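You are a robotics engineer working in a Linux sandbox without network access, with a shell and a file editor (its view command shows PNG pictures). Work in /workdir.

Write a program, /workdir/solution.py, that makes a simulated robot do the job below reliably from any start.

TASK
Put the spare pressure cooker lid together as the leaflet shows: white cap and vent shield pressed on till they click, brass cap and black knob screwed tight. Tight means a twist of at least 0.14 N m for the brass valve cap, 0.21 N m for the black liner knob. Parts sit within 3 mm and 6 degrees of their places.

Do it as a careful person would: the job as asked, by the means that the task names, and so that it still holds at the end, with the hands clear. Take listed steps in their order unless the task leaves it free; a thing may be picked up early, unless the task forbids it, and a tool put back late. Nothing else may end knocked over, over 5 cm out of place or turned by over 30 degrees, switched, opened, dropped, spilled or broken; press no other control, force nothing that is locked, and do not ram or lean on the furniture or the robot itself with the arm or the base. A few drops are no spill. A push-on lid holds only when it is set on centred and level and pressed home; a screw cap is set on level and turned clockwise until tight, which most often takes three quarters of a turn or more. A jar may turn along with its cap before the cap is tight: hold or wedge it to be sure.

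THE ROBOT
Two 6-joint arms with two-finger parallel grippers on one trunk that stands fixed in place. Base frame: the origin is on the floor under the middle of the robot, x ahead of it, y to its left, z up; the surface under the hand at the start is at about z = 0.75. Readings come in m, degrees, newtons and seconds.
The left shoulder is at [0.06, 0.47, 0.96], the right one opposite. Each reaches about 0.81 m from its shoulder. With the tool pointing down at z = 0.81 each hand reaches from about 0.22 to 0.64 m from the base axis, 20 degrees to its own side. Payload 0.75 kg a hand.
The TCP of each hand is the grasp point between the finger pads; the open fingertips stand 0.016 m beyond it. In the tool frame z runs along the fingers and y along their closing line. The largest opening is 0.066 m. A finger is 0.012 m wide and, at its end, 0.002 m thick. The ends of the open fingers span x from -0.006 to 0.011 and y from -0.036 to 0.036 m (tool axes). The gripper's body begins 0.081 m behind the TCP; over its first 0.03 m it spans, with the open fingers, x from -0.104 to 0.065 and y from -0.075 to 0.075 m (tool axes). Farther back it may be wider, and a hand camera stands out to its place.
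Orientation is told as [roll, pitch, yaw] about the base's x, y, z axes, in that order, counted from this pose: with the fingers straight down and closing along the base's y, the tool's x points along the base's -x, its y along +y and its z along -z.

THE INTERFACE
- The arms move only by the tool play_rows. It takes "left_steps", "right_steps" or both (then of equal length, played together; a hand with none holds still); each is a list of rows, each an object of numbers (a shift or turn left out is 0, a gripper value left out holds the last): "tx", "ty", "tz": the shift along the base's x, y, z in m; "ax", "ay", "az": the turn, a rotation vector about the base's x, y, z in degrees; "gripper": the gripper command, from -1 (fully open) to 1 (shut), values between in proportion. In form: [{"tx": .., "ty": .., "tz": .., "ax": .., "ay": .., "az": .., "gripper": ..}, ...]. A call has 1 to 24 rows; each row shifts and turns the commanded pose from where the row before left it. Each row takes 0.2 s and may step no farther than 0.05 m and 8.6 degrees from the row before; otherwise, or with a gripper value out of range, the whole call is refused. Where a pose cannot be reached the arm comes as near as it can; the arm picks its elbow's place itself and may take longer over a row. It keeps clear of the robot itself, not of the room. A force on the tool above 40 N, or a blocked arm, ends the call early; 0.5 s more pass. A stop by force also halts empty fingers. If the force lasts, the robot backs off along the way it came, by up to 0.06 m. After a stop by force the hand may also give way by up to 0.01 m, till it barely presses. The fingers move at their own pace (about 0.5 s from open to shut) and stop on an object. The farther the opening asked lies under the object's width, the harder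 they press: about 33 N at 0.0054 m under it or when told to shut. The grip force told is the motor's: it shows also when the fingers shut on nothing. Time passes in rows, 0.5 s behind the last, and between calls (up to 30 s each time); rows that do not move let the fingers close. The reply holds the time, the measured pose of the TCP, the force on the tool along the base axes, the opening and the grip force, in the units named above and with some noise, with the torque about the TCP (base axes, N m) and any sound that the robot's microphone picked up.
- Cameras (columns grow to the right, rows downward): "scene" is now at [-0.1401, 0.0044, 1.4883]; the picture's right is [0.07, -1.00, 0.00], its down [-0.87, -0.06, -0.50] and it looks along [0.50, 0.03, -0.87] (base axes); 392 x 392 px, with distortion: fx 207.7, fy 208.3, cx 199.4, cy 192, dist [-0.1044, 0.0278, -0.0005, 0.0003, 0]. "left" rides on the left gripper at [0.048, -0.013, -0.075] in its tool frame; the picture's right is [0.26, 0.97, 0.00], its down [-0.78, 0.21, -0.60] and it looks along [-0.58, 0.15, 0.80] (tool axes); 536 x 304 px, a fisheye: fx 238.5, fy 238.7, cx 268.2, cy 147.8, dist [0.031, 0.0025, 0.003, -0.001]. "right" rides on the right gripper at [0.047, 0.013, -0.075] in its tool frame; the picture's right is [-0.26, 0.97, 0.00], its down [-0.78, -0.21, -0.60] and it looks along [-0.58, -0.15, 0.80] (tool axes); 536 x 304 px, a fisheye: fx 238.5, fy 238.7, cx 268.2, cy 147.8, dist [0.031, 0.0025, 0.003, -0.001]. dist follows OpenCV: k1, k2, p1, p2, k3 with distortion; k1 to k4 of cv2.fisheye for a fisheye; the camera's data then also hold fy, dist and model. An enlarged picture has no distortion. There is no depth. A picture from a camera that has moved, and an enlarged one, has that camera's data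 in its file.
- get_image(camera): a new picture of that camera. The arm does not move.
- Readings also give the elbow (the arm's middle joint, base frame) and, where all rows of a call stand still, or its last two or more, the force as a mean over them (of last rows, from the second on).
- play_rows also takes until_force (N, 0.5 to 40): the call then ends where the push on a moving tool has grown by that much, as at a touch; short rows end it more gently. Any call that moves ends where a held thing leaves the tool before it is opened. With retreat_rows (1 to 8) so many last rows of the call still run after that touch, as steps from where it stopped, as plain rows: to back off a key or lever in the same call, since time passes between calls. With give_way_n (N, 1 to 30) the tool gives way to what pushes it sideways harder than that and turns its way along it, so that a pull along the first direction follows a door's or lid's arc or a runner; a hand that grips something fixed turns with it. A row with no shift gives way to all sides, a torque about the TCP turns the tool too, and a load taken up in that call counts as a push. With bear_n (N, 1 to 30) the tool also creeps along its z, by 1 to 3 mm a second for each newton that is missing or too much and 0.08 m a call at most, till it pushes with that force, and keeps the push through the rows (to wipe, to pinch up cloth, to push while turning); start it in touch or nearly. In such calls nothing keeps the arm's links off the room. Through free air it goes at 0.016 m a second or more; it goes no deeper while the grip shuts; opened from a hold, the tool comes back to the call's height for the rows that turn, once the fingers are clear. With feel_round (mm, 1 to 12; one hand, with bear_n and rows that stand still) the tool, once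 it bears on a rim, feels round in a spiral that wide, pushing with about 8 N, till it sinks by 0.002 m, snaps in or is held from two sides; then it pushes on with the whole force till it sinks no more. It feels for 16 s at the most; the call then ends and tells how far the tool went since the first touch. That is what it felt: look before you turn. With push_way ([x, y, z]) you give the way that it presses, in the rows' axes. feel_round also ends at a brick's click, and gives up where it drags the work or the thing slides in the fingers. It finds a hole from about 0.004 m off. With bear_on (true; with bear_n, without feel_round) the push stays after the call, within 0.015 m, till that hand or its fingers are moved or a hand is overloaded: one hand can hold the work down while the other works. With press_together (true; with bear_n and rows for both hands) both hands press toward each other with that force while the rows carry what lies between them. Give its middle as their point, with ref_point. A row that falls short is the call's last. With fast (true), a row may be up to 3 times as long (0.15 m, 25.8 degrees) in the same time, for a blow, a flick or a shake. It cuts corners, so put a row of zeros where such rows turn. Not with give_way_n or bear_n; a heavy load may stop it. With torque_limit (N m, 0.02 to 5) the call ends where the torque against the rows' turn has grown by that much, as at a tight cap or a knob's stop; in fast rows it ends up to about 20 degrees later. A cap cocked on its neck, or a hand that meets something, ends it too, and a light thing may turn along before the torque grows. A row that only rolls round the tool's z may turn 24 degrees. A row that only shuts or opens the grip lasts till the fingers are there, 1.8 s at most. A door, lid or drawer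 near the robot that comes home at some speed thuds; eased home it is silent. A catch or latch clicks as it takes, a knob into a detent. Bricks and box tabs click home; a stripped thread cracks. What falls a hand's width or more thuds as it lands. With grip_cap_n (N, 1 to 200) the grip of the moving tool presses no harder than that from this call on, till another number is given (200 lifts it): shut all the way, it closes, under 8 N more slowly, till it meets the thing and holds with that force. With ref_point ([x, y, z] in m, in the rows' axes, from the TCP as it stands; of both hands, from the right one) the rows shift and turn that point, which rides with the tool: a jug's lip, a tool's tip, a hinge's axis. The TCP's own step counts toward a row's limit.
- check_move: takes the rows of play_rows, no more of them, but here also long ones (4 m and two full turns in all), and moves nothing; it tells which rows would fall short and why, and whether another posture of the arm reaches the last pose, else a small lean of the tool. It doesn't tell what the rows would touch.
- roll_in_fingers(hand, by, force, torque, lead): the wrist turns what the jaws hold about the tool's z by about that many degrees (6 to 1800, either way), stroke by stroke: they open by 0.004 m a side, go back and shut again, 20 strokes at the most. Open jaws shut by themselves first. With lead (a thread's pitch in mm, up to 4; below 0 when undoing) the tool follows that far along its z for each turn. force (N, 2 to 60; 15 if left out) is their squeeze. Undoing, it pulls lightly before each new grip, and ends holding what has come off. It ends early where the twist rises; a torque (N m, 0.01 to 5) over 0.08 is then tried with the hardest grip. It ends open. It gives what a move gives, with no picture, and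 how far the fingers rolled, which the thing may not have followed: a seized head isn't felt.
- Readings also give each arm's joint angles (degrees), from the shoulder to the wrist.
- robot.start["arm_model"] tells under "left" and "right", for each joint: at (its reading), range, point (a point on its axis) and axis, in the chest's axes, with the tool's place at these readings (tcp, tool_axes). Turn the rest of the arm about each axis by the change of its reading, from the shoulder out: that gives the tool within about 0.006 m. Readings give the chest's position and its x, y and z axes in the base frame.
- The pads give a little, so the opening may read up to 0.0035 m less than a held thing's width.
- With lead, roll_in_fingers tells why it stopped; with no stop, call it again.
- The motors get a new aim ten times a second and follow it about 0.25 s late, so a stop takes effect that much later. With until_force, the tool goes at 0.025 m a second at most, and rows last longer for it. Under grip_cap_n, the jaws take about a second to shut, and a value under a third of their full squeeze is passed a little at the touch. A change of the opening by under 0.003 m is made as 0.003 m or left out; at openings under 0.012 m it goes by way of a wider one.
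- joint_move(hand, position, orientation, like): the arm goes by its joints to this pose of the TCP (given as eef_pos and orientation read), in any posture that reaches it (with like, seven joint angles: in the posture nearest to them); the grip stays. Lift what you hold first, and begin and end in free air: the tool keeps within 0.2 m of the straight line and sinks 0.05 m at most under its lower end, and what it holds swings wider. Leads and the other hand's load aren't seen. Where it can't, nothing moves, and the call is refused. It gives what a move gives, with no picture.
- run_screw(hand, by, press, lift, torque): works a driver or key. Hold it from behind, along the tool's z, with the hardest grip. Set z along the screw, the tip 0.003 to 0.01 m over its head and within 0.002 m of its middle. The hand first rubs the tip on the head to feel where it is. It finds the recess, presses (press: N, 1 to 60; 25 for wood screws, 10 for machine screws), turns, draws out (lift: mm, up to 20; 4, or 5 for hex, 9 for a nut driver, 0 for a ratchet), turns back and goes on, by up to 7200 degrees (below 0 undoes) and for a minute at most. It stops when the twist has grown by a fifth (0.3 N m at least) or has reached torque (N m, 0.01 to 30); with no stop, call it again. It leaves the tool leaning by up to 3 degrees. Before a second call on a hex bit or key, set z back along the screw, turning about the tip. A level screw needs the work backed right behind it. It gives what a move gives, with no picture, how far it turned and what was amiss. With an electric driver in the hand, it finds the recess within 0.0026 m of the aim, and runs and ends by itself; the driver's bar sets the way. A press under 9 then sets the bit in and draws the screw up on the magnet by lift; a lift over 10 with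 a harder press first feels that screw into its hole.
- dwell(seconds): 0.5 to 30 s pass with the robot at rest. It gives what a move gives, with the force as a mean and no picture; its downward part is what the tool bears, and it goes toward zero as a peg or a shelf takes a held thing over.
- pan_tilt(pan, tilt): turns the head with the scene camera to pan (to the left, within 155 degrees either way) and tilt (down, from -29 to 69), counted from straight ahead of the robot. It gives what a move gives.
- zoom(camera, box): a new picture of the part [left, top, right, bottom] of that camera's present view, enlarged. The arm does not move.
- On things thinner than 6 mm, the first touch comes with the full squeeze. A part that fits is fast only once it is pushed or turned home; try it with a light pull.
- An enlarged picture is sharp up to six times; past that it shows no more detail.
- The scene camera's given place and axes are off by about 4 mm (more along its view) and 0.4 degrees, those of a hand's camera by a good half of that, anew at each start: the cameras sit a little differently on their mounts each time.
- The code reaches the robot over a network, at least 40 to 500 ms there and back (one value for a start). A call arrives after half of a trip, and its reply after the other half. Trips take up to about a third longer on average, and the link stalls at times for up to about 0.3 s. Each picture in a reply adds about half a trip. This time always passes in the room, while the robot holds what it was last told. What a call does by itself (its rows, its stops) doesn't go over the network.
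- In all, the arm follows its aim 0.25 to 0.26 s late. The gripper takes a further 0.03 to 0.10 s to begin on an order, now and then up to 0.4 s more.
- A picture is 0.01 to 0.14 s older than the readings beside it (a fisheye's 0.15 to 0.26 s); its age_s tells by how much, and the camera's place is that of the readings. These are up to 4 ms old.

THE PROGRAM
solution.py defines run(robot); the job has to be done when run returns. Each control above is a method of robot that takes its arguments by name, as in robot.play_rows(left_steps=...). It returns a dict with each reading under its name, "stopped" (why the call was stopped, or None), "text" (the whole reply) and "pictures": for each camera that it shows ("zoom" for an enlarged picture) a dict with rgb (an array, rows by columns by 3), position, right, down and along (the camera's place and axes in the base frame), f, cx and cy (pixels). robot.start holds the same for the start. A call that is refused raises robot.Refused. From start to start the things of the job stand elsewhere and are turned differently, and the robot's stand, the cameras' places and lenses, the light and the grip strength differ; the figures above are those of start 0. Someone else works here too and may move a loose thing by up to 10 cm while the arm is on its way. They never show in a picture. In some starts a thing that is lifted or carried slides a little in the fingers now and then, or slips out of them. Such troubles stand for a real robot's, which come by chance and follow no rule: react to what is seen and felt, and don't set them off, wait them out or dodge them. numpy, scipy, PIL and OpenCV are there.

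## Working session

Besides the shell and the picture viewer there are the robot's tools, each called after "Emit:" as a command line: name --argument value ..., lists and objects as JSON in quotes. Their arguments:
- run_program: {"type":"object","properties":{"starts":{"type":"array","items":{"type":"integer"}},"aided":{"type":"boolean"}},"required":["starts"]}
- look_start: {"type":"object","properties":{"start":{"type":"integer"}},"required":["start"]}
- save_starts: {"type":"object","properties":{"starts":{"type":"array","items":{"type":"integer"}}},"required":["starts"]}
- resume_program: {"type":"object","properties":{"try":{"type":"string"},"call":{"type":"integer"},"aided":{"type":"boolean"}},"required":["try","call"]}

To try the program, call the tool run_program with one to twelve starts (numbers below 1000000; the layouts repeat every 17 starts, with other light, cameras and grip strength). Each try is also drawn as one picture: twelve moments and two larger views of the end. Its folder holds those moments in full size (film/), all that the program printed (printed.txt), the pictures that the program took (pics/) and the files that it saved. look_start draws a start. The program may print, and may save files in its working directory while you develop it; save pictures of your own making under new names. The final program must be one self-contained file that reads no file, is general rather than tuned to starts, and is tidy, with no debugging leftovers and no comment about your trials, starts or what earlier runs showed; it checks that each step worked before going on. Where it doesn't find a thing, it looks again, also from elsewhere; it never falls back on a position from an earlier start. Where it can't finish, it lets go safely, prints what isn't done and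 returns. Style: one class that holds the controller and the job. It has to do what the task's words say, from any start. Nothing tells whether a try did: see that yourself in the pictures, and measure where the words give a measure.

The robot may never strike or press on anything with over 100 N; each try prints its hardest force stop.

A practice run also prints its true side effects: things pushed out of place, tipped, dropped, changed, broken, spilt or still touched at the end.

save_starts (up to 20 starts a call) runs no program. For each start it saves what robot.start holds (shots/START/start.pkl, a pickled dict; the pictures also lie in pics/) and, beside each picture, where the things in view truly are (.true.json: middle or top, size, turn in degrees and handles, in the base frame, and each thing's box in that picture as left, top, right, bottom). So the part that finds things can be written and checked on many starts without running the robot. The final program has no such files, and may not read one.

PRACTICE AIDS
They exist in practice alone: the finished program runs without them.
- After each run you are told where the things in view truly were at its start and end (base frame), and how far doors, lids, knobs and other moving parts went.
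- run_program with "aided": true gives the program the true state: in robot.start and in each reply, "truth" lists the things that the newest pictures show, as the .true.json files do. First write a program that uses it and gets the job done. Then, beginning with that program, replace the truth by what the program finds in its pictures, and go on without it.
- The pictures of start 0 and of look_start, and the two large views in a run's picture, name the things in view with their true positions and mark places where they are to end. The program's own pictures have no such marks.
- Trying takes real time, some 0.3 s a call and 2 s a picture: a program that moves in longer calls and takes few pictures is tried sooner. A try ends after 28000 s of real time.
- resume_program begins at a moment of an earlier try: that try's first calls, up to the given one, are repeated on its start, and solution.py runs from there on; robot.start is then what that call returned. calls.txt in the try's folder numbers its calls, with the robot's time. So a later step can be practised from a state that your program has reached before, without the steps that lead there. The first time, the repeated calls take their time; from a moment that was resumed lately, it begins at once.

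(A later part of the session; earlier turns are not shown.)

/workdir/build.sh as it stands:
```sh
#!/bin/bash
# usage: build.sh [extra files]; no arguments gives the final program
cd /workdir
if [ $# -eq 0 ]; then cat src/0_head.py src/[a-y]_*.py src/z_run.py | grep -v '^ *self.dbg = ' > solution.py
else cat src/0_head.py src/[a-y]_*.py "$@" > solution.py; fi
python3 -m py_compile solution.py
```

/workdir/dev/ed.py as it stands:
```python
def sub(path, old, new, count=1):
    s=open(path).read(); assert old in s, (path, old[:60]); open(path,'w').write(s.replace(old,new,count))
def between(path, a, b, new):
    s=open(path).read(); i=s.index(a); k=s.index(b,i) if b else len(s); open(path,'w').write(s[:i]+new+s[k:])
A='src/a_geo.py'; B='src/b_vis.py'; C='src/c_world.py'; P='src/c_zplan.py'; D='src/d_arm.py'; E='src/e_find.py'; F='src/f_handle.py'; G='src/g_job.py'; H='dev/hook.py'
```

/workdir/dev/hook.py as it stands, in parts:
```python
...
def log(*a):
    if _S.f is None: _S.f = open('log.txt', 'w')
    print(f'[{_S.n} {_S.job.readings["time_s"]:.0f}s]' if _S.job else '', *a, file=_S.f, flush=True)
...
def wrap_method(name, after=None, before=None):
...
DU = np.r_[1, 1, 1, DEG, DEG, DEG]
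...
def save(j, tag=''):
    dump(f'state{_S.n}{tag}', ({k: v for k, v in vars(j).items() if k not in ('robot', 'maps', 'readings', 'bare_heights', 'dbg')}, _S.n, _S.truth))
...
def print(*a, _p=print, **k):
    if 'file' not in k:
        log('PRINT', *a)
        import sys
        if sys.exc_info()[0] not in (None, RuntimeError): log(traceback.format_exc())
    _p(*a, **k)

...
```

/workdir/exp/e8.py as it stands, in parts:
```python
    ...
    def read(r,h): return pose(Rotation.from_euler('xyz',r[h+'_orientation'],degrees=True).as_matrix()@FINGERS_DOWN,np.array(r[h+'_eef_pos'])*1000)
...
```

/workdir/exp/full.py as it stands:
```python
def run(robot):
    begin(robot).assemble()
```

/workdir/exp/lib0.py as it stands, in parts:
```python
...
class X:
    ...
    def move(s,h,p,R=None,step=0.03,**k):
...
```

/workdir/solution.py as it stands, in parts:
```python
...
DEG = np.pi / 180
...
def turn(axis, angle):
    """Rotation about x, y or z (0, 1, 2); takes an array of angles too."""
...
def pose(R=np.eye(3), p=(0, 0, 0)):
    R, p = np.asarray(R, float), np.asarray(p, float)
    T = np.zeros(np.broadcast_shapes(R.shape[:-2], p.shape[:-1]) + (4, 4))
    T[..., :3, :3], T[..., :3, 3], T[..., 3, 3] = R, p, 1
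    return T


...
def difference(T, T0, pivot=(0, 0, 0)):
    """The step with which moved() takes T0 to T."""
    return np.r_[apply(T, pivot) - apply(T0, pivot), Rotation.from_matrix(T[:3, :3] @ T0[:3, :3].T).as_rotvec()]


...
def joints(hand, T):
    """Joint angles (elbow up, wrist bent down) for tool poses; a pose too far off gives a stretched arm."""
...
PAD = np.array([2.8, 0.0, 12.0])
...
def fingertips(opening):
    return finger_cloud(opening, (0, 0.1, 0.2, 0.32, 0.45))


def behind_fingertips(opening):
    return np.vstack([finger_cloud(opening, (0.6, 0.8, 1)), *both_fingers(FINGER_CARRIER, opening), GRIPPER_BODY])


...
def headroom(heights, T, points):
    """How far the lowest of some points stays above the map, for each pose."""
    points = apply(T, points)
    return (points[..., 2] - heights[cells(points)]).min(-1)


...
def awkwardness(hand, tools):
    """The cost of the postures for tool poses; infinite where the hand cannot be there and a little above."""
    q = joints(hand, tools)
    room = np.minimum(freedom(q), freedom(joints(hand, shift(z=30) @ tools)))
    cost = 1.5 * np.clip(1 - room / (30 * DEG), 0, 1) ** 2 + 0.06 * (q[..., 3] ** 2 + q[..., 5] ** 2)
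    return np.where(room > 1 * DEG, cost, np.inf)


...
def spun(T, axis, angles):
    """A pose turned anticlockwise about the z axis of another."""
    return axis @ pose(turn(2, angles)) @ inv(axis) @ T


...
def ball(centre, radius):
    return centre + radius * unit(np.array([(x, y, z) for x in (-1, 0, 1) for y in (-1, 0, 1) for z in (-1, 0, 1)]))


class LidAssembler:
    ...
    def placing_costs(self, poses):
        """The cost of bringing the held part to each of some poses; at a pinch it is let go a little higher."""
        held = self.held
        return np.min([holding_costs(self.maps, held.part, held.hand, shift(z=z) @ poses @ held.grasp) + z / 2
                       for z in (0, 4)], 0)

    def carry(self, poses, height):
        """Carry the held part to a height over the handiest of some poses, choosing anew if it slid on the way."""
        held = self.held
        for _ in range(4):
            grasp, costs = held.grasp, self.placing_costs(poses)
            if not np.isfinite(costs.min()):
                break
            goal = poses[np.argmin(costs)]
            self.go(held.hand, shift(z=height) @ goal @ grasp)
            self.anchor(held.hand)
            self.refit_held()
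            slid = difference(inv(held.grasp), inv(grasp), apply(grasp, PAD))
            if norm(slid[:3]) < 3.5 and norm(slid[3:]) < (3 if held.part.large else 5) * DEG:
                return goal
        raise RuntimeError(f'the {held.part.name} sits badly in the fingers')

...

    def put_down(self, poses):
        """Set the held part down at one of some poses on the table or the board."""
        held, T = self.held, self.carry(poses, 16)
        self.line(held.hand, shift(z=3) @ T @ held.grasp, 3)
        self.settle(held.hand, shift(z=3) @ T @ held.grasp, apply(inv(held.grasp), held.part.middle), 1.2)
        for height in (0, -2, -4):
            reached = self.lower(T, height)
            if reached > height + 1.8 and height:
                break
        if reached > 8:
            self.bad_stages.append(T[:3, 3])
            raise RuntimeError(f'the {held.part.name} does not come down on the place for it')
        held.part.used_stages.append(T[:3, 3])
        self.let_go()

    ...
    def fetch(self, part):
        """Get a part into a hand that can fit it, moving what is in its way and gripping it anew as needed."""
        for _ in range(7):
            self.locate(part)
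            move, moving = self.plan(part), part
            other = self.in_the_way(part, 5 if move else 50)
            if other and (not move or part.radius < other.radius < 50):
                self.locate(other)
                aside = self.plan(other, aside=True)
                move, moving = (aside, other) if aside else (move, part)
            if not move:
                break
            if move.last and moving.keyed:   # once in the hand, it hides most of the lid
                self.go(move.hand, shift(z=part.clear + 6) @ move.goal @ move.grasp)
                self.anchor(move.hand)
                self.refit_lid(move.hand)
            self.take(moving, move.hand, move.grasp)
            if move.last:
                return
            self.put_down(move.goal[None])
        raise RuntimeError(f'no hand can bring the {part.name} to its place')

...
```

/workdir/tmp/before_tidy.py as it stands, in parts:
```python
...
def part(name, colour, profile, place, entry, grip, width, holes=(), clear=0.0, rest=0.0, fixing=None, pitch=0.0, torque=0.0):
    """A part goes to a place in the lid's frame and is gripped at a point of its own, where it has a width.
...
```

Emit:
run_program --starts '[1003,1004,1005,1006,1007,1008,1009,1010,1011,1012,1013,1014]' --aided false

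```text
start 1003: the program ran to its end; ended at 1727 s after 919 calls; force stops 0; side effects: none; picture: runs/042_start1003/film.png
truly, at the start (base frame, m): red float middle [0.37, 0.121, 0.762], turned -53.0 degrees; safety valve plunger middle [0.347, -0.219, 0.763], turned -154.0 degrees; blue sealing ring middle [0.603, 0.408, 0.772], turned 79.0 degrees; aluminum liner plate middle [0.648, -0.308, 0.771], turned -8.0 degrees; white float cap middle [0.395, 0.038, 0.769], turned 148.0 degrees; brass valve cap middle [0.456, -0.164, 0.776], turned 66.0 degrees; vent shield middle [0.347, -0.237, 0.762], turned 35.0 degrees; black liner knob middle [0.366, -0.382, 0.76], turned -46.0 degrees; spare cooker lid middle [0.538, 0.03, 0.797], turned -90.0 degrees; green prep board middle [0.563, 0.03, 0.762], turned -90.0 degrees
truly, at the end (base frame, m): red float middle [0.547, -0.006, 0.811], turned -64.0 degrees; safety valve plunger middle [0.471, 0.048, 0.811], turned 124.0 degrees; blue sealing ring middle [0.522, 0.043, 0.808], turned 4.0 degrees; aluminum liner plate middle [0.523, 0.043, 0.815], turned -95.0 degrees; white float cap middle [0.547, -0.006, 0.823], turned 73.0 degrees; brass valve cap middle [0.471, 0.048, 0.816], turned 7.0 degrees; vent shield middle [0.559, 0.083, 0.811], turned 26.0 degrees; black liner knob middle [0.522, 0.043, 0.834], turned 56.0 degrees; tray divider middle [0.373, 0.791, 0.788], turned -90.0 degrees; tray divider middle [0.338, 0.791, 0.788], turned -90.0 degrees
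white cap: the white cap sits badly in the fingers
liner plate: the right arm was stopped: stopped in row 7 (right hand): the held thing left the tool; the commanded pose is now the measured one
The lid is put together.

start 1004: the program ran to its end; ended at 1396 s after 782 calls; force stops 0; side effects: none; picture: runs/042_start1004/film.png
truly, at the start (base frame, m): red float middle [0.377, -0.099, 0.762], turned 85.0 degrees; safety valve plunger middle [0.381, -0.285, 0.763], turned -165.0 degrees; blue sealing ring middle [0.544, 0.285, 0.772], turned -171.0 degrees; aluminum liner plate middle [0.607, -0.395, 0.771], turned 14.0 degrees; white float cap middle [0.351, -0.028, 0.76], turned 63.0 degrees; brass valve cap middle [0.341, 0.013, 0.764], turned 46.0 degrees; vent shield middle [0.349, -0.231, 0.762], turned 52.0 degrees; black liner knob middle [0.414, -0.365, 0.772], turned -112.0 degrees; spare cooker lid middle [0.538, -0.07, 0.797], turned -90.0 degrees; green prep board middle [0.563, -0.07, 0.762], turned -90.0 degrees
truly, at the end (base frame, m): red float middle [0.552, -0.126, 0.811], turned 140.0 degrees; safety valve plunger middle [0.469, -0.083, 0.811], turned -54.0 degrees; blue sealing ring middle [0.52, -0.082, 0.808], turned 124.0 degrees; aluminum liner plate middle [0.52, -0.081, 0.815], turned -87.0 degrees; white float cap middle [0.552, -0.126, 0.823], turned -172.0 degrees; brass valve cap middle [0.469, -0.083, 0.816], turned 63.0 degrees; vent shield middle [0.551, -0.036, 0.811], turned 128.0 degrees; black liner knob middle [0.521, -0.081, 0.834], turned 154.0 degrees; tray divider middle [0.373, 0.691, 0.788], turned -90.0 degrees; tray divider middle [0.338, 0.691, 0.788], turned -90.0 degrees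; linen tray middle [0.583, 0.691, 0.775], turned -90.0 degrees
The lid is put together.

start 1005: the program ran to its end; ended at 1882 s after 993 calls; force stops 0; side effects: none; picture: runs/042_start1005/film.png
truly, at the start (base frame, m): red float middle [0.341, 0.161, 0.762], turned 95.0 degrees; safety valve plunger middle [0.423, -0.325, 0.775], turned 126.0 degrees; blue sealing ring middle [0.661, 0.367, 0.772], turned 90.0 degrees; aluminum liner plate middle [0.585, -0.216, 0.771], turned -82.0 degrees; white float cap middle [0.356, 0.26, 0.757], turned -56.0 degrees; brass valve cap middle [0.36, -0.128, 0.763], turned 89.0 degrees; vent shield middle [0.379, -0.364, 0.762], turned 127.0 degrees; black liner knob middle [0.444, -0.44, 0.76], turned 176.0 degrees; spare cooker lid middle [0.538, 0.03, 0.797], turned -90.0 degrees; green prep board middle [0.563, 0.03, 0.762], turned -90.0 degrees
truly, at the end (base frame, m): red float middle [0.545, -0.01, 0.811], turned 162.0 degrees; safety valve plunger middle [0.469, 0.045, 0.811], turned 74.0 degrees; blue sealing ring middle [0.52, 0.04, 0.808], turned 40.0 degrees; aluminum liner plate middle [0.52, 0.04, 0.815], turned -95.0 degrees; white float cap middle [0.545, -0.01, 0.823], turned 93.0 degrees; brass valve cap middle [0.468, 0.044, 0.816], turned -5.0 degrees; vent shield middle [0.557, 0.079, 0.811], turned -125.0 degrees; black liner knob middle [0.52, 0.039, 0.834], turned -128.0 degrees; tray divider middle [0.373, 0.791, 0.788], turned -90.0 degrees; tray divider middle [0.338, 0.791, 0.788], turned -90.0 degrees
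black knob: the black knob sits badly in the fingers
The lid is put together.

start 1006: the program ran to its end; ended at 1537 s after 834 calls; force stops 0; side effects: none; picture: runs/042_start1006/film.png
truly, at the start (base frame, m): red float middle [0.385, -0.194, 0.762], turned -102.0 degrees; safety valve plunger middle [0.389, -0.453, 0.755], turned -10.0 degrees; blue sealing ring middle [0.559, 0.216, 0.772], turned -4.0 degrees; aluminum liner plate middle [0.637, -0.375, 0.771], turned 123.0 degrees; white float cap middle [0.368, -0.035, 0.757], turned 120.0 degrees; brass valve cap middle [0.338, -0.221, 0.764], turned 54.0 degrees; vent shield middle [0.482, -0.277, 0.774], turned -9.0 degrees; black liner knob middle [0.353, -0.132, 0.76], turned -109.0 degrees; spare cooker lid middle [0.538, -0.02, 0.797], turned -90.0 degrees; green prep board middle [0.563, -0.02, 0.762], turned -90.0 degrees
truly, at the end (base frame, m): red float middle [0.555, -0.066, 0.811], turned -12.0 degrees; blue sealing ring middle [0.522, -0.022, 0.808], turned -51.0 degrees; aluminum liner plate middle [0.522, -0.022, 0.815], turned -85.0 degrees; white float cap middle [0.555, -0.066, 0.823], turned 166.0 degrees; brass valve cap middle [0.47, -0.026, 0.816], turned -30.0 degrees; vent shield middle [0.55, 0.024, 0.811], turned -53.0 degrees; black liner knob middle [0.522, -0.022, 0.834], turned -57.0 degrees; tray divider middle [0.373, 0.741, 0.788], turned -90.0 degrees; tray divider middle [0.338, 0.741, 0.788], turned -90.0 degrees; linen tray middle [0.583, 0.741, 0.775], turned -90.0 degrees
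vent shield: the vent shield sits badly in the fingers
The lid is put together.

start 1007: the program ran to its end; ended at 1494 s after 871 calls; force stops 0; side effects: none; picture: runs/042_start1007/film.png
truly, at the start (base frame, m): red float middle [0.411, 0.046, 0.762], turned 73.0 degrees; safety valve plunger middle [0.413, -0.203, 0.763], turned 166.0 degrees; blue sealing ring middle [0.573, 0.381, 0.772], turned -168.0 degrees; aluminum liner plate middle [0.634, -0.225, 0.771], turned -103.0 degrees; white float cap middle [0.412, 0.142, 0.757], turned 62.0 degrees; brass valve cap middle [0.452, -0.33, 0.776], turned 103.0 degrees; vent shield middle [0.449, -0.239, 0.774], turned -102.0 degrees; black liner knob middle [0.412, -0.092, 0.76], turned -157.0 degrees; spare cooker lid middle [0.588, 0.08, 0.797], turned -90.0 degrees; green prep board middle [0.613, 0.08, 0.762], turned -90.0 degrees
truly, at the end (base frame, m): red float middle [0.587, 0.034, 0.811], turned 26.0 degrees; safety valve plunger middle [0.513, 0.091, 0.811], turned -121.0 degrees; blue sealing ring middle [0.565, 0.083, 0.808], turned -116.0 degrees; aluminum liner plate middle [0.565, 0.083, 0.815], turned -98.0 degrees; white float cap middle [0.587, 0.034, 0.823], turned -30.0 degrees; brass valve cap middle [0.513, 0.091, 0.816], turned 48.0 degrees; vent shield middle [0.603, 0.122, 0.811], turned -23.0 degrees; black liner knob middle [0.565, 0.083, 0.834], turned -135.0 degrees; tray divider middle [0.388, 0.841, 0.788], turned -90.0 degrees; tray divider middle [0.423, 0.841, 0.788], turned -90.0 degrees
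The lid is put together.

start 1008: the program ran to its end; ended at 1284 s after 716 calls; force stops 0; side effects: none; picture: runs/042_start1008/film.png
truly, at the start (base frame, m): red float middle [0.405, -0.042, 0.774], turned -33.0 degrees; safety valve plunger middle [0.365, -0.082, 0.763], turned -84.0 degrees; blue sealing ring middle [0.588, 0.21, 0.772], turned -90.0 degrees; aluminum liner plate middle [0.619, -0.306, 0.771], turned -74.0 degrees; white float cap middle [0.413, 0.113, 0.769], turned -38.0 degrees; brass valve cap middle [0.426, -0.312, 0.776], turned -112.0 degrees; vent shield middle [0.394, -0.185, 0.774], turned 161.0 degrees; black liner knob middle [0.335, -0.202, 0.76], turned 153.0 degrees; spare cooker lid middle [0.538, -0.07, 0.797], turned -90.0 degrees; green prep board middle [0.563, -0.07, 0.762], turned -90.0 degrees
truly, at the end (base frame, m): red float middle [0.556, -0.118, 0.811], turned 5.0 degrees; safety valve plunger middle [0.47, -0.079, 0.811], turned -28.0 degrees; blue sealing ring middle [0.522, -0.076, 0.808], turned -131.0 degrees; aluminum liner plate middle [0.522, -0.074, 0.815], turned -84.0 degrees; white float cap middle [0.556, -0.118, 0.823], turned -17.0 degrees; brass valve cap middle [0.47, -0.079, 0.816], turned -3.0 degrees; vent shield middle [0.55, -0.028, 0.811], turned 97.0 degrees; black liner knob middle [0.522, -0.075, 0.834], turned 38.0 degrees; tray divider middle [0.373, 0.691, 0.788], turned -90.0 degrees; tray divider middle [0.338, 0.691, 0.788], turned -90.0 degrees; linen tray middle [0.583, 0.691, 0.775], turned -90.0 degrees
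The lid is put together.

start 1009: the program ran to its end; ended at 1569 s after 763 calls; force stops 0; side effects: none; picture: runs/042_start1009/film.png
truly, at the start (base frame, m): red float middle [0.402, 0.234, 0.774], turned 127.0 degrees; safety valve plunger middle [0.5, -0.309, 0.775], turned 164.0 degrees; blue sealing ring middle [0.587, 0.192, 0.772], turned 91.0 degrees; aluminum liner plate middle [0.601, -0.456, 0.771], turned 33.0 degrees; white float cap middle [0.394, -0.069, 0.769], turned -85.0 degrees; brass valve cap middle [0.345, -0.295, 0.764], turned 18.0 degrees; vent shield middle [0.338, -0.092, 0.762], turned 48.0 degrees; black liner knob middle [0.496, -0.213, 0.772], turned 171.0 degrees; spare cooker lid middle [0.538, -0.07, 0.797], turned -90.0 degrees; green prep board middle [0.563, -0.07, 0.762], turned -90.0 degrees
truly, at the end (base frame, m): red float middle [0.557, -0.112, 0.811], turned 56.0 degrees; safety valve plunger middle [0.469, -0.078, 0.811], turned -96.0 degrees; blue sealing ring middle [0.521, -0.071, 0.808], turned 47.0 degrees; aluminum liner plate middle [0.521, -0.07, 0.815], turned -81.0 degrees; white float cap middle [0.557, -0.112, 0.823], turned -30.0 degrees; brass valve cap middle [0.469, -0.078, 0.816], turned -73.0 degrees; vent shield middle [0.546, -0.022, 0.811], turned 93.0 degrees; black liner knob middle [0.52, -0.071, 0.834], turned 106.0 degrees; tray divider middle [0.373, 0.691, 0.788], turned -90.0 degrees; tray divider middle [0.338, 0.691, 0.788], turned -90.0 degrees; linen tray middle [0.583, 0.691, 0.775], turned -90.0 degrees
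The lid is put together.

start 1010: the program ran to its end; ended at 1694 s after 786 calls; force stops 0; side effects: none; picture: runs/042_start1010/film.png
truly, at the start (base frame, m): blue sealing ring middle [0.611, 0.181, 0.772], turned 12.0 degrees; aluminum liner plate middle [0.628, -0.392, 0.771], turned -90.0 degrees; white float cap middle [0.345, -0.117, 0.76], turned -115.0 degrees; brass valve cap middle [0.4, -0.506, 0.776], turned 86.0 degrees; vent shield middle [0.353, -0.229, 0.762], turned -165.0 degrees; black liner knob middle [0.406, -0.366, 0.772], turned 168.0 degrees; spare cooker lid middle [0.538, -0.17, 0.797], turned -90.0 degrees; green prep board middle [0.563, -0.17, 0.762], turned -90.0 degrees
truly, at the end (base frame, m): blue sealing ring middle [0.522, -0.173, 0.808], turned 61.0 degrees; aluminum liner plate middle [0.521, -0.172, 0.815], turned -91.0 degrees; white float cap middle [0.551, -0.219, 0.823], turned -51.0 degrees; brass valve cap middle [0.47, -0.171, 0.816], turned -171.0 degrees; vent shield middle [0.555, -0.129, 0.811], turned -100.0 degrees; black liner knob middle [0.522, -0.172, 0.834], turned 42.0 degrees; tray divider middle [0.373, 0.591, 0.788], turned -90.0 degrees; tray divider middle [0.338, 0.591, 0.788], turned -90.0 degrees; linen tray middle [0.583, 0.591, 0.775], turned -90.0 degrees
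The lid is put together.

start 1011: the program ran to its end; ended at 1840 s after 858 calls; force stops 0; side effects: none; picture: runs/042_start1011/film.png
truly, at the start (base frame, m): red float middle [0.337, 0.018, 0.762], turned -12.0 degrees; safety valve plunger middle [0.359, -0.123, 0.763], turned 50.0 degrees; blue sealing ring middle [0.598, 0.185, 0.772], turned 165.0 degrees; aluminum liner plate middle [0.61, -0.441, 0.771], turned 142.0 degrees; white float cap middle [0.396, -0.119, 0.769], turned -134.0 degrees; brass valve cap middle [0.371, -0.3, 0.763], turned 86.0 degrees; vent shield middle [0.43, -0.23, 0.774], turned -128.0 degrees; black liner knob middle [0.367, -0.411, 0.76], turned 7.0 degrees; spare cooker lid middle [0.538, -0.07, 0.797], turned -90.0 degrees; green prep board middle [0.563, -0.07, 0.762], turned -90.0 degrees
truly, at the end (base frame, m): red float middle [0.552, -0.135, 0.811], turned -11.0 degrees; safety valve plunger middle [0.472, -0.086, 0.811], turned 120.0 degrees; blue sealing ring middle [0.522, -0.088, 0.808], turned 118.0 degrees; aluminum liner plate middle [0.523, -0.087, 0.815], turned -92.0 degrees; white float cap middle [0.552, -0.135, 0.823], turned -89.0 degrees; brass valve cap middle [0.472, -0.086, 0.816], turned -15.0 degrees; vent shield middle [0.558, -0.045, 0.811], turned -69.0 degrees; black liner knob middle [0.524, -0.088, 0.834], turned -111.0 degrees; tray divider middle [0.373, 0.691, 0.788], turned -90.0 degrees; tray divider middle [0.338, 0.691, 0.788], turned -90.0 degrees; linen tray middle [0.583, 0.691, 0.775], turned -90.0 degrees
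The lid is put together.

start 1012: the program ran to its end; ended at 1583 s after 884 calls; force stops 0; side effects: none; picture: runs/042_start1012/film.png
truly, at the start (base frame, m): red float middle [0.355, 0.22, 0.762], turned -163.0 degrees; safety valve plunger middle [0.368, -0.183, 0.755], turned 87.0 degrees; blue sealing ring middle [0.558, 0.363, 0.772], turned -117.0 degrees; aluminum liner plate middle [0.608, -0.304, 0.771], turned 101.0 degrees; white float cap middle [0.401, 0.08, 0.769], turned 110.0 degrees; brass valve cap middle [0.356, 0.025, 0.764], turned 92.0 degrees; vent shield middle [0.357, -0.264, 0.762], turned -61.0 degrees; black liner knob middle [0.457, -0.167, 0.772], turned 141.0 degrees; spare cooker lid middle [0.538, 0.03, 0.797], turned -90.0 degrees; green prep board middle [0.563, 0.03, 0.762], turned -90.0 degrees
truly, at the end (base frame, m): red float middle [0.543, -0.013, 0.811], turned 144.0 degrees; safety valve plunger middle [0.469, 0.044, 0.811], turned 62.0 degrees; blue sealing ring middle [0.521, 0.036, 0.808], turned -82.0 degrees; aluminum liner plate middle [0.52, 0.036, 0.815], turned -99.0 degrees; white float cap middle [0.543, -0.013, 0.823], turned 114.0 degrees; brass valve cap middle [0.469, 0.044, 0.816], turned -96.0 degrees; vent shield middle [0.559, 0.075, 0.811], turned 42.0 degrees; black liner knob middle [0.52, 0.036, 0.834], turned 73.0 degrees; tray divider middle [0.373, 0.791, 0.788], turned -90.0 degrees; tray divider middle [0.338, 0.791, 0.788], turned -90.0 degrees
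The lid is put together.

start 1013: the program ran to its end; ended at 1590 s after 796 calls; force stops 0; side effects: none; picture: runs/042_start1013/film.png
truly, at the start (base frame, m): red float middle [0.373, -0.02, 0.756], turned 93.0 degrees; safety valve plunger middle [0.381, 0.039, 0.763], turned 77.0 degrees; blue sealing ring middle [0.569, 0.405, 0.772], turned -81.0 degrees; aluminum liner plate middle [0.642, -0.252, 0.771], turned -1.0 degrees; white float cap middle [0.415, 0.183, 0.769], turned 122.0 degrees; brass valve cap middle [0.36, 0.096, 0.763], turned -84.0 degrees; vent shield middle [0.342, -0.106, 0.762], turned 168.0 degrees; black liner knob middle [0.349, -0.295, 0.76], turned 152.0 degrees; spare cooker lid middle [0.538, 0.03, 0.797], turned -90.0 degrees; green prep board middle [0.563, 0.03, 0.762], turned -90.0 degrees
truly, at the end (base frame, m): red float middle [0.547, -0.007, 0.811], turned -105.0 degrees; safety valve plunger middle [0.469, 0.045, 0.811], turned 33.0 degrees; blue sealing ring middle [0.522, 0.042, 0.808], turned -159.0 degrees; aluminum liner plate middle [0.521, 0.041, 0.815], turned -94.0 degrees; white float cap middle [0.547, -0.007, 0.823], turned 42.0 degrees; brass valve cap middle [0.469, 0.045, 0.816], turned 86.0 degrees; vent shield middle [0.556, 0.083, 0.811], turned -160.0 degrees; black liner knob middle [0.521, 0.041, 0.834], turned -126.0 degrees; tray divider middle [0.373, 0.791, 0.788], turned -90.0 degrees; tray divider middle [0.338, 0.791, 0.788], turned -90.0 degrees
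The lid is put together.

start 1014: the program ran to its end; ended at 1864 s after 807 calls; force stops 0; side effects: none; picture: runs/042_start1014/film.png
truly, at the start (base frame, m): red float middle [0.435, 0.394, 0.774], turned 43.0 degrees; safety valve plunger middle [0.343, 0.138, 0.763], turned -131.0 degrees; blue sealing ring middle [0.605, 0.458, 0.772], turned -78.0 degrees; aluminum liner plate middle [0.611, -0.216, 0.771], turned -146.0 degrees; white float cap middle [0.347, 0.066, 0.757], turned 144.0 degrees; brass valve cap middle [0.429, -0.116, 0.776], turned -54.0 degrees; vent shield middle [0.334, -0.193, 0.762], turned 156.0 degrees; black liner knob middle [0.38, -0.264, 0.767], turned -163.0 degrees; spare cooker lid middle [0.538, 0.08, 0.797], turned -90.0 degrees; green prep board middle [0.563, 0.08, 0.762], turned -90.0 degrees
truly, at the end (base frame, m): red float middle [0.554, 0.048, 0.811], turned -56.0 degrees; safety valve plunger middle [0.471, 0.092, 0.811], turned 156.0 degrees; blue sealing ring middle [0.523, 0.094, 0.808], turned -146.0 degrees; aluminum liner plate middle [0.523, 0.094, 0.815], turned -88.0 degrees; white float cap middle [0.554, 0.048, 0.823], turned 91.0 degrees; brass valve cap middle [0.471, 0.092, 0.816], turned -90.0 degrees; vent shield middle [0.554, 0.138, 0.811], turned -135.0 degrees; black liner knob middle [0.523, 0.093, 0.834], turned -156.0 degrees; tray divider middle [0.373, 0.841, 0.788], turned -90.0 degrees; tray divider middle [0.338, 0.841, 0.788], turned -90.0 degrees
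The lid is put together.
```

```bash
cd /workdir && cp solution.py final_v1.py; for s in 1003 1005 1006 1010; do echo $s $(awk '{ if (p=="joint_move" && $NF=="joint_move") printf "%s(%s) ", $1, $2; p=$NF }' runs/042_start$s/calls.txt); done; cat > tmp/zs.py <<'EOF'
import sys,glob
def zooms(run):
    zs=[int(l.split()[0]) for l in open(f'/workdir/runs/{run}/calls.txt') if l.split()[-1]=='zoom']
    ps=sorted(glob.glob(f'/workdir/runs/{run}/pics/*_zoom.png'),key=lambda f:int(f.split('/')[-1][:-9]))
    return list(zip(zs[len(zs)-len(ps):],ps))
if __name__=='__main__':
    print(*[p for n,p in zooms(sys.argv[1]) if int(sys.argv[2])<=n<=int(sys.argv[3])])
EOF
python3 -c "
from PIL import Image
print(Image.open('runs/042_start1010/film.png').size)"
```

```text
1003 130(256.3) 570(1023.9) 571(1024.8)
1005 698(1275.4)
1006 401(730.5) 831(1527.5)
1010 784(1685.8)
(1280, 1000)
```

View /workdir/runs/042_start1010/film.png

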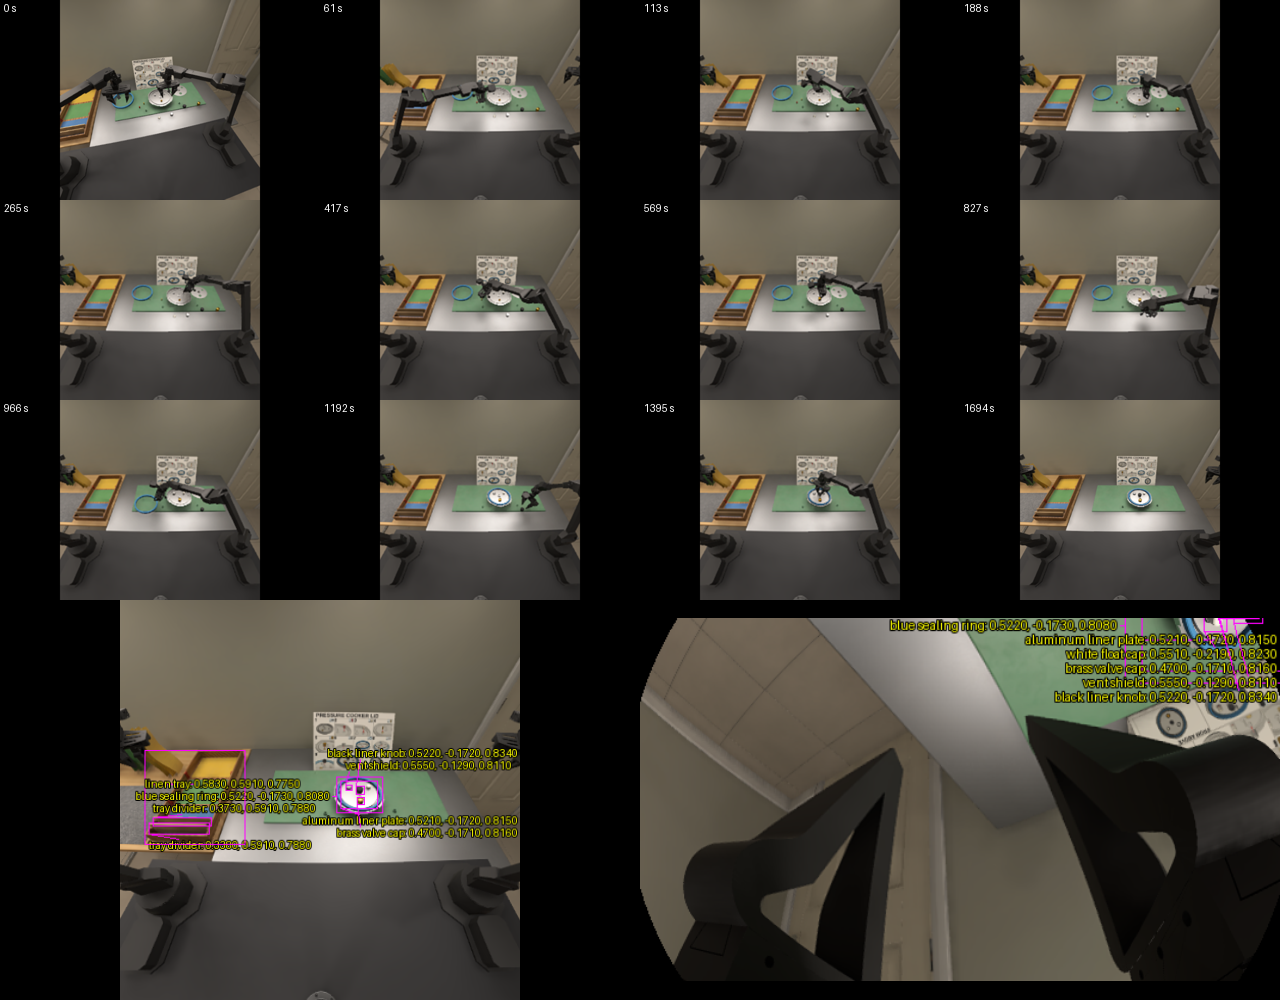

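```bash
cd /workdir && cat > tmp/seatpics.py <<'EOF'
import sys,cv2,numpy as np
sys.path.append('/workdir/tmp'); from zs import zooms
rows=[]
for run,sel in eval(sys.argv[1]):
    Z=zooms(run); T={int(l.split()[0]):float(l.split()[1]) for l in open(f'/workdir/runs/{run}/calls.txt') if l.split()[0].isdigit()}
    Z=[(n,p) for n,p in Z if sel[0]<=n<=sel[1]]; Z=Z[::max(1,len(Z)//8)][:8] if len(sel)<3 else Z[-8:]
    ims=[]
    for n,p in Z:
        im=cv2.resize(cv2.imread(p),(190,190),interpolation=cv2.INTER_AREA); cv2.putText(im,f'{run[9:]} #{n} {T[n]:.0f}s',(2,12),0,.45,(0,255,255),1); ims.append(im)
    ims+=[np.zeros((190,190,3),np.uint8)]*(8-len(ims)); rows.append(np.hstack(ims))
cv2.imwrite('/workdir/tmp/m.jpg',np.vstack(rows))
EOF
python3 tmp/seatpics.py "[('042_start1010',(105,200)),('042_start1010',(215,290)),('042_start1006',(175,250)),('042_start1003',(100,130,1)),('042_start1005',(660,698,1)),('042_start1006',(360,401,1))]"
```

```text
(no output)
```

View /workdir/tmp/m.jpg

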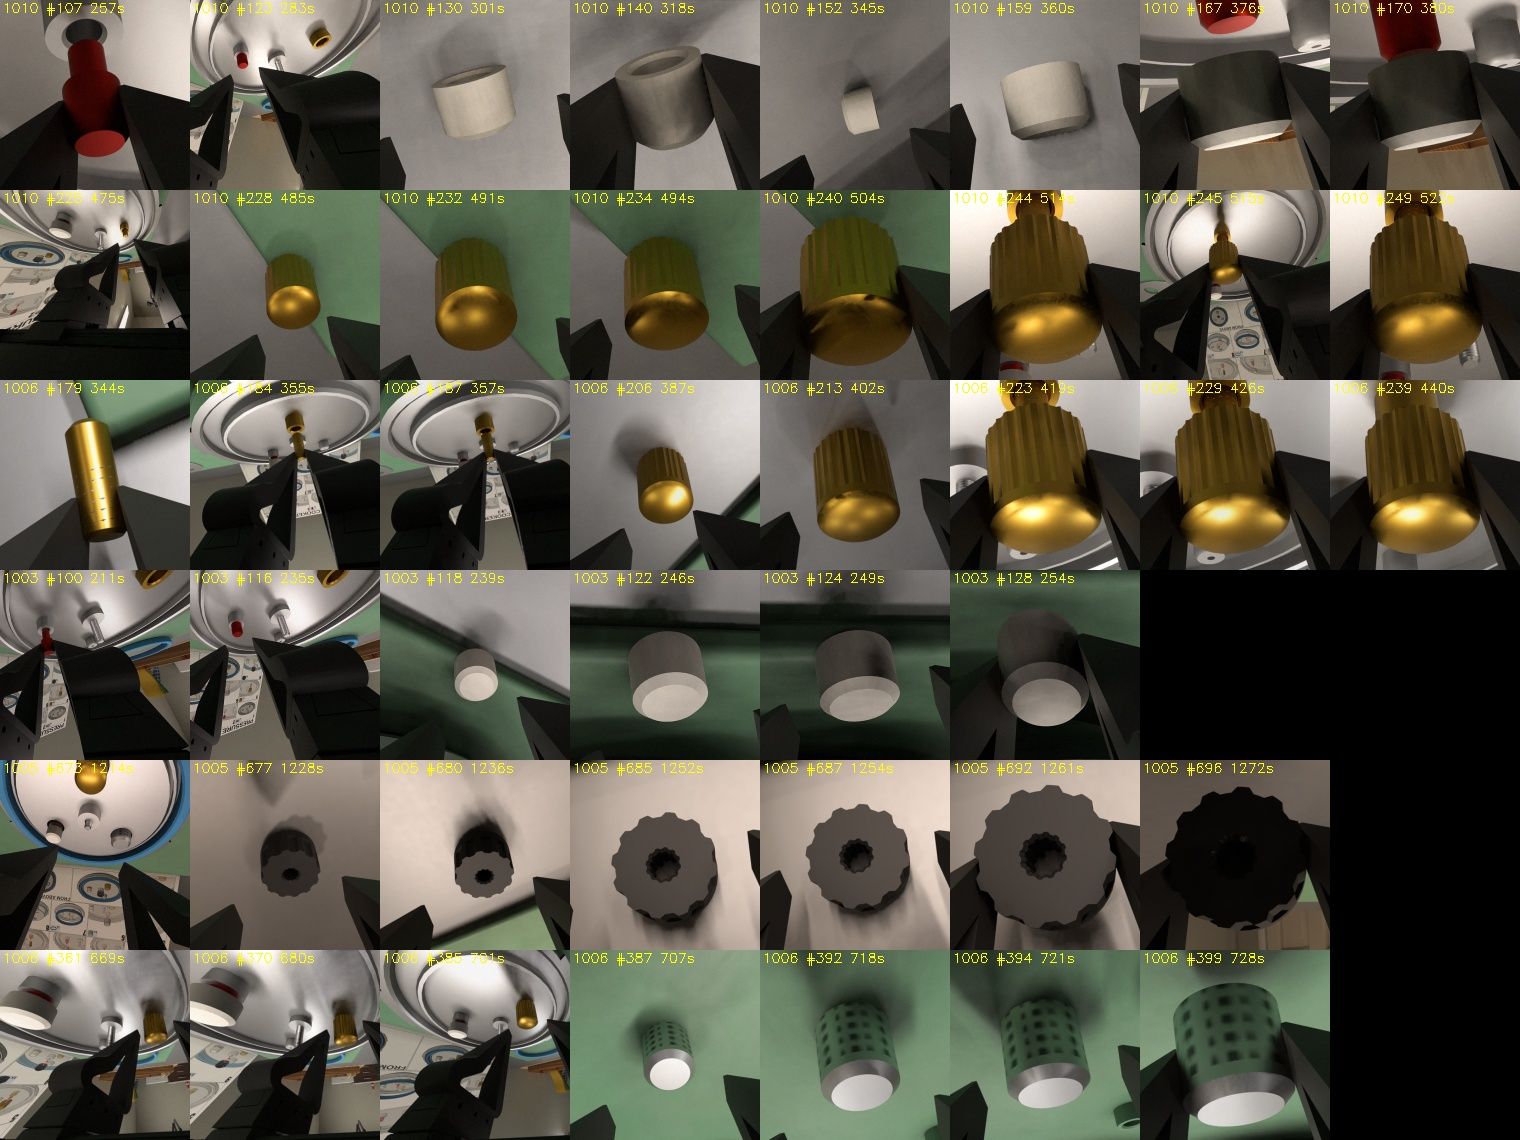

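```bash
cd /workdir && rm -rf src_v1 && cp -r src src_v1 && cat > /tmp/e5.py <<'EOF'
exec(open('dev/ed.py').read())
open(P,'a').write('''

def near_poses(T):
    """A pose and some that are shifted and turned a little on the level, with a penalty for all but the first."""
    turned = spun(T, pose(p=T[:3, 3]), np.array([0, -8, 8]) * DEG)
    poses = np.vstack([T[None]] + [pose(p=at) @ turned for at in ball(0, 6)[1::3]])
    return poses, 2.0 * (np.arange(len(poses)) > 0)
''')
sub(F, "def carry(self, poses, height):", "def carry(self, poses, height, penalties=0):")
sub(F, "grasp, costs = held.grasp, self.placing_costs(poses)", "grasp, costs = held.grasp, self.placing_costs(poses) + penalties")
sub(F, "def put_down(self, poses):", "def put_down(self, poses, penalties=0):")
sub(F, "self.carry(poses, 16)", "self.carry(poses, 16, penalties)")
sub(F, "self.put_down(move.goal[None])", "self.put_down(*near_poses(move.goal))")
open(H,'a').write('''
def _pc(s, r, poses):
    if len(poses) <= 48 and not np.isfinite(r[0] if len(poses) == 28 else r.min()):
        h = s.held; tools = poses @ h.grasp; g = h.grasp
        log('INFEASIBLE', h.part.name, len(poses), 'best', r.min().round(2), 'awk', awkwardness(h.hand, tools)[[0]], awkwardness(h.hand, tools).min(), 'q', (joints(h.hand, tools[0]) / DEG).round(),
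            'tips', headroom(s.maps[1], tools, fingertips(h.part.width + 5.6))[0].round(1), 'body', headroom(s.maps[9], tools, behind_fingertips(h.part.width + 5.6))[0].round(1),
            'off plan', (difference(g, h.planned, PAD) / DU).round(1)); save(s, '')
wrap_method('placing_costs', _pc)
''')
EOF
python3 /tmp/e5.py; ./build.sh dev/hook.py exp/full.py; python3 - <<'EOF'
exec(open('/workdir/solution.py').read())
P,c=near_poses(pose(turn(1,1.57),(300,0,760))); print(P.shape,c.shape,P[:,:3,3].round()[:8].tolist())
EOF
```

```text
(28, 4, 4) (28,) [[300.0, 0.0, 760.0], [296.0, -4.0, 760.0], [296.0, -4.0, 760.0], [296.0, -4.0, 760.0], [294.0, 0.0, 760.0], [294.0, 0.0, 760.0], [294.0, 0.0, 760.0], [296.0, 4.0, 760.0]]
```

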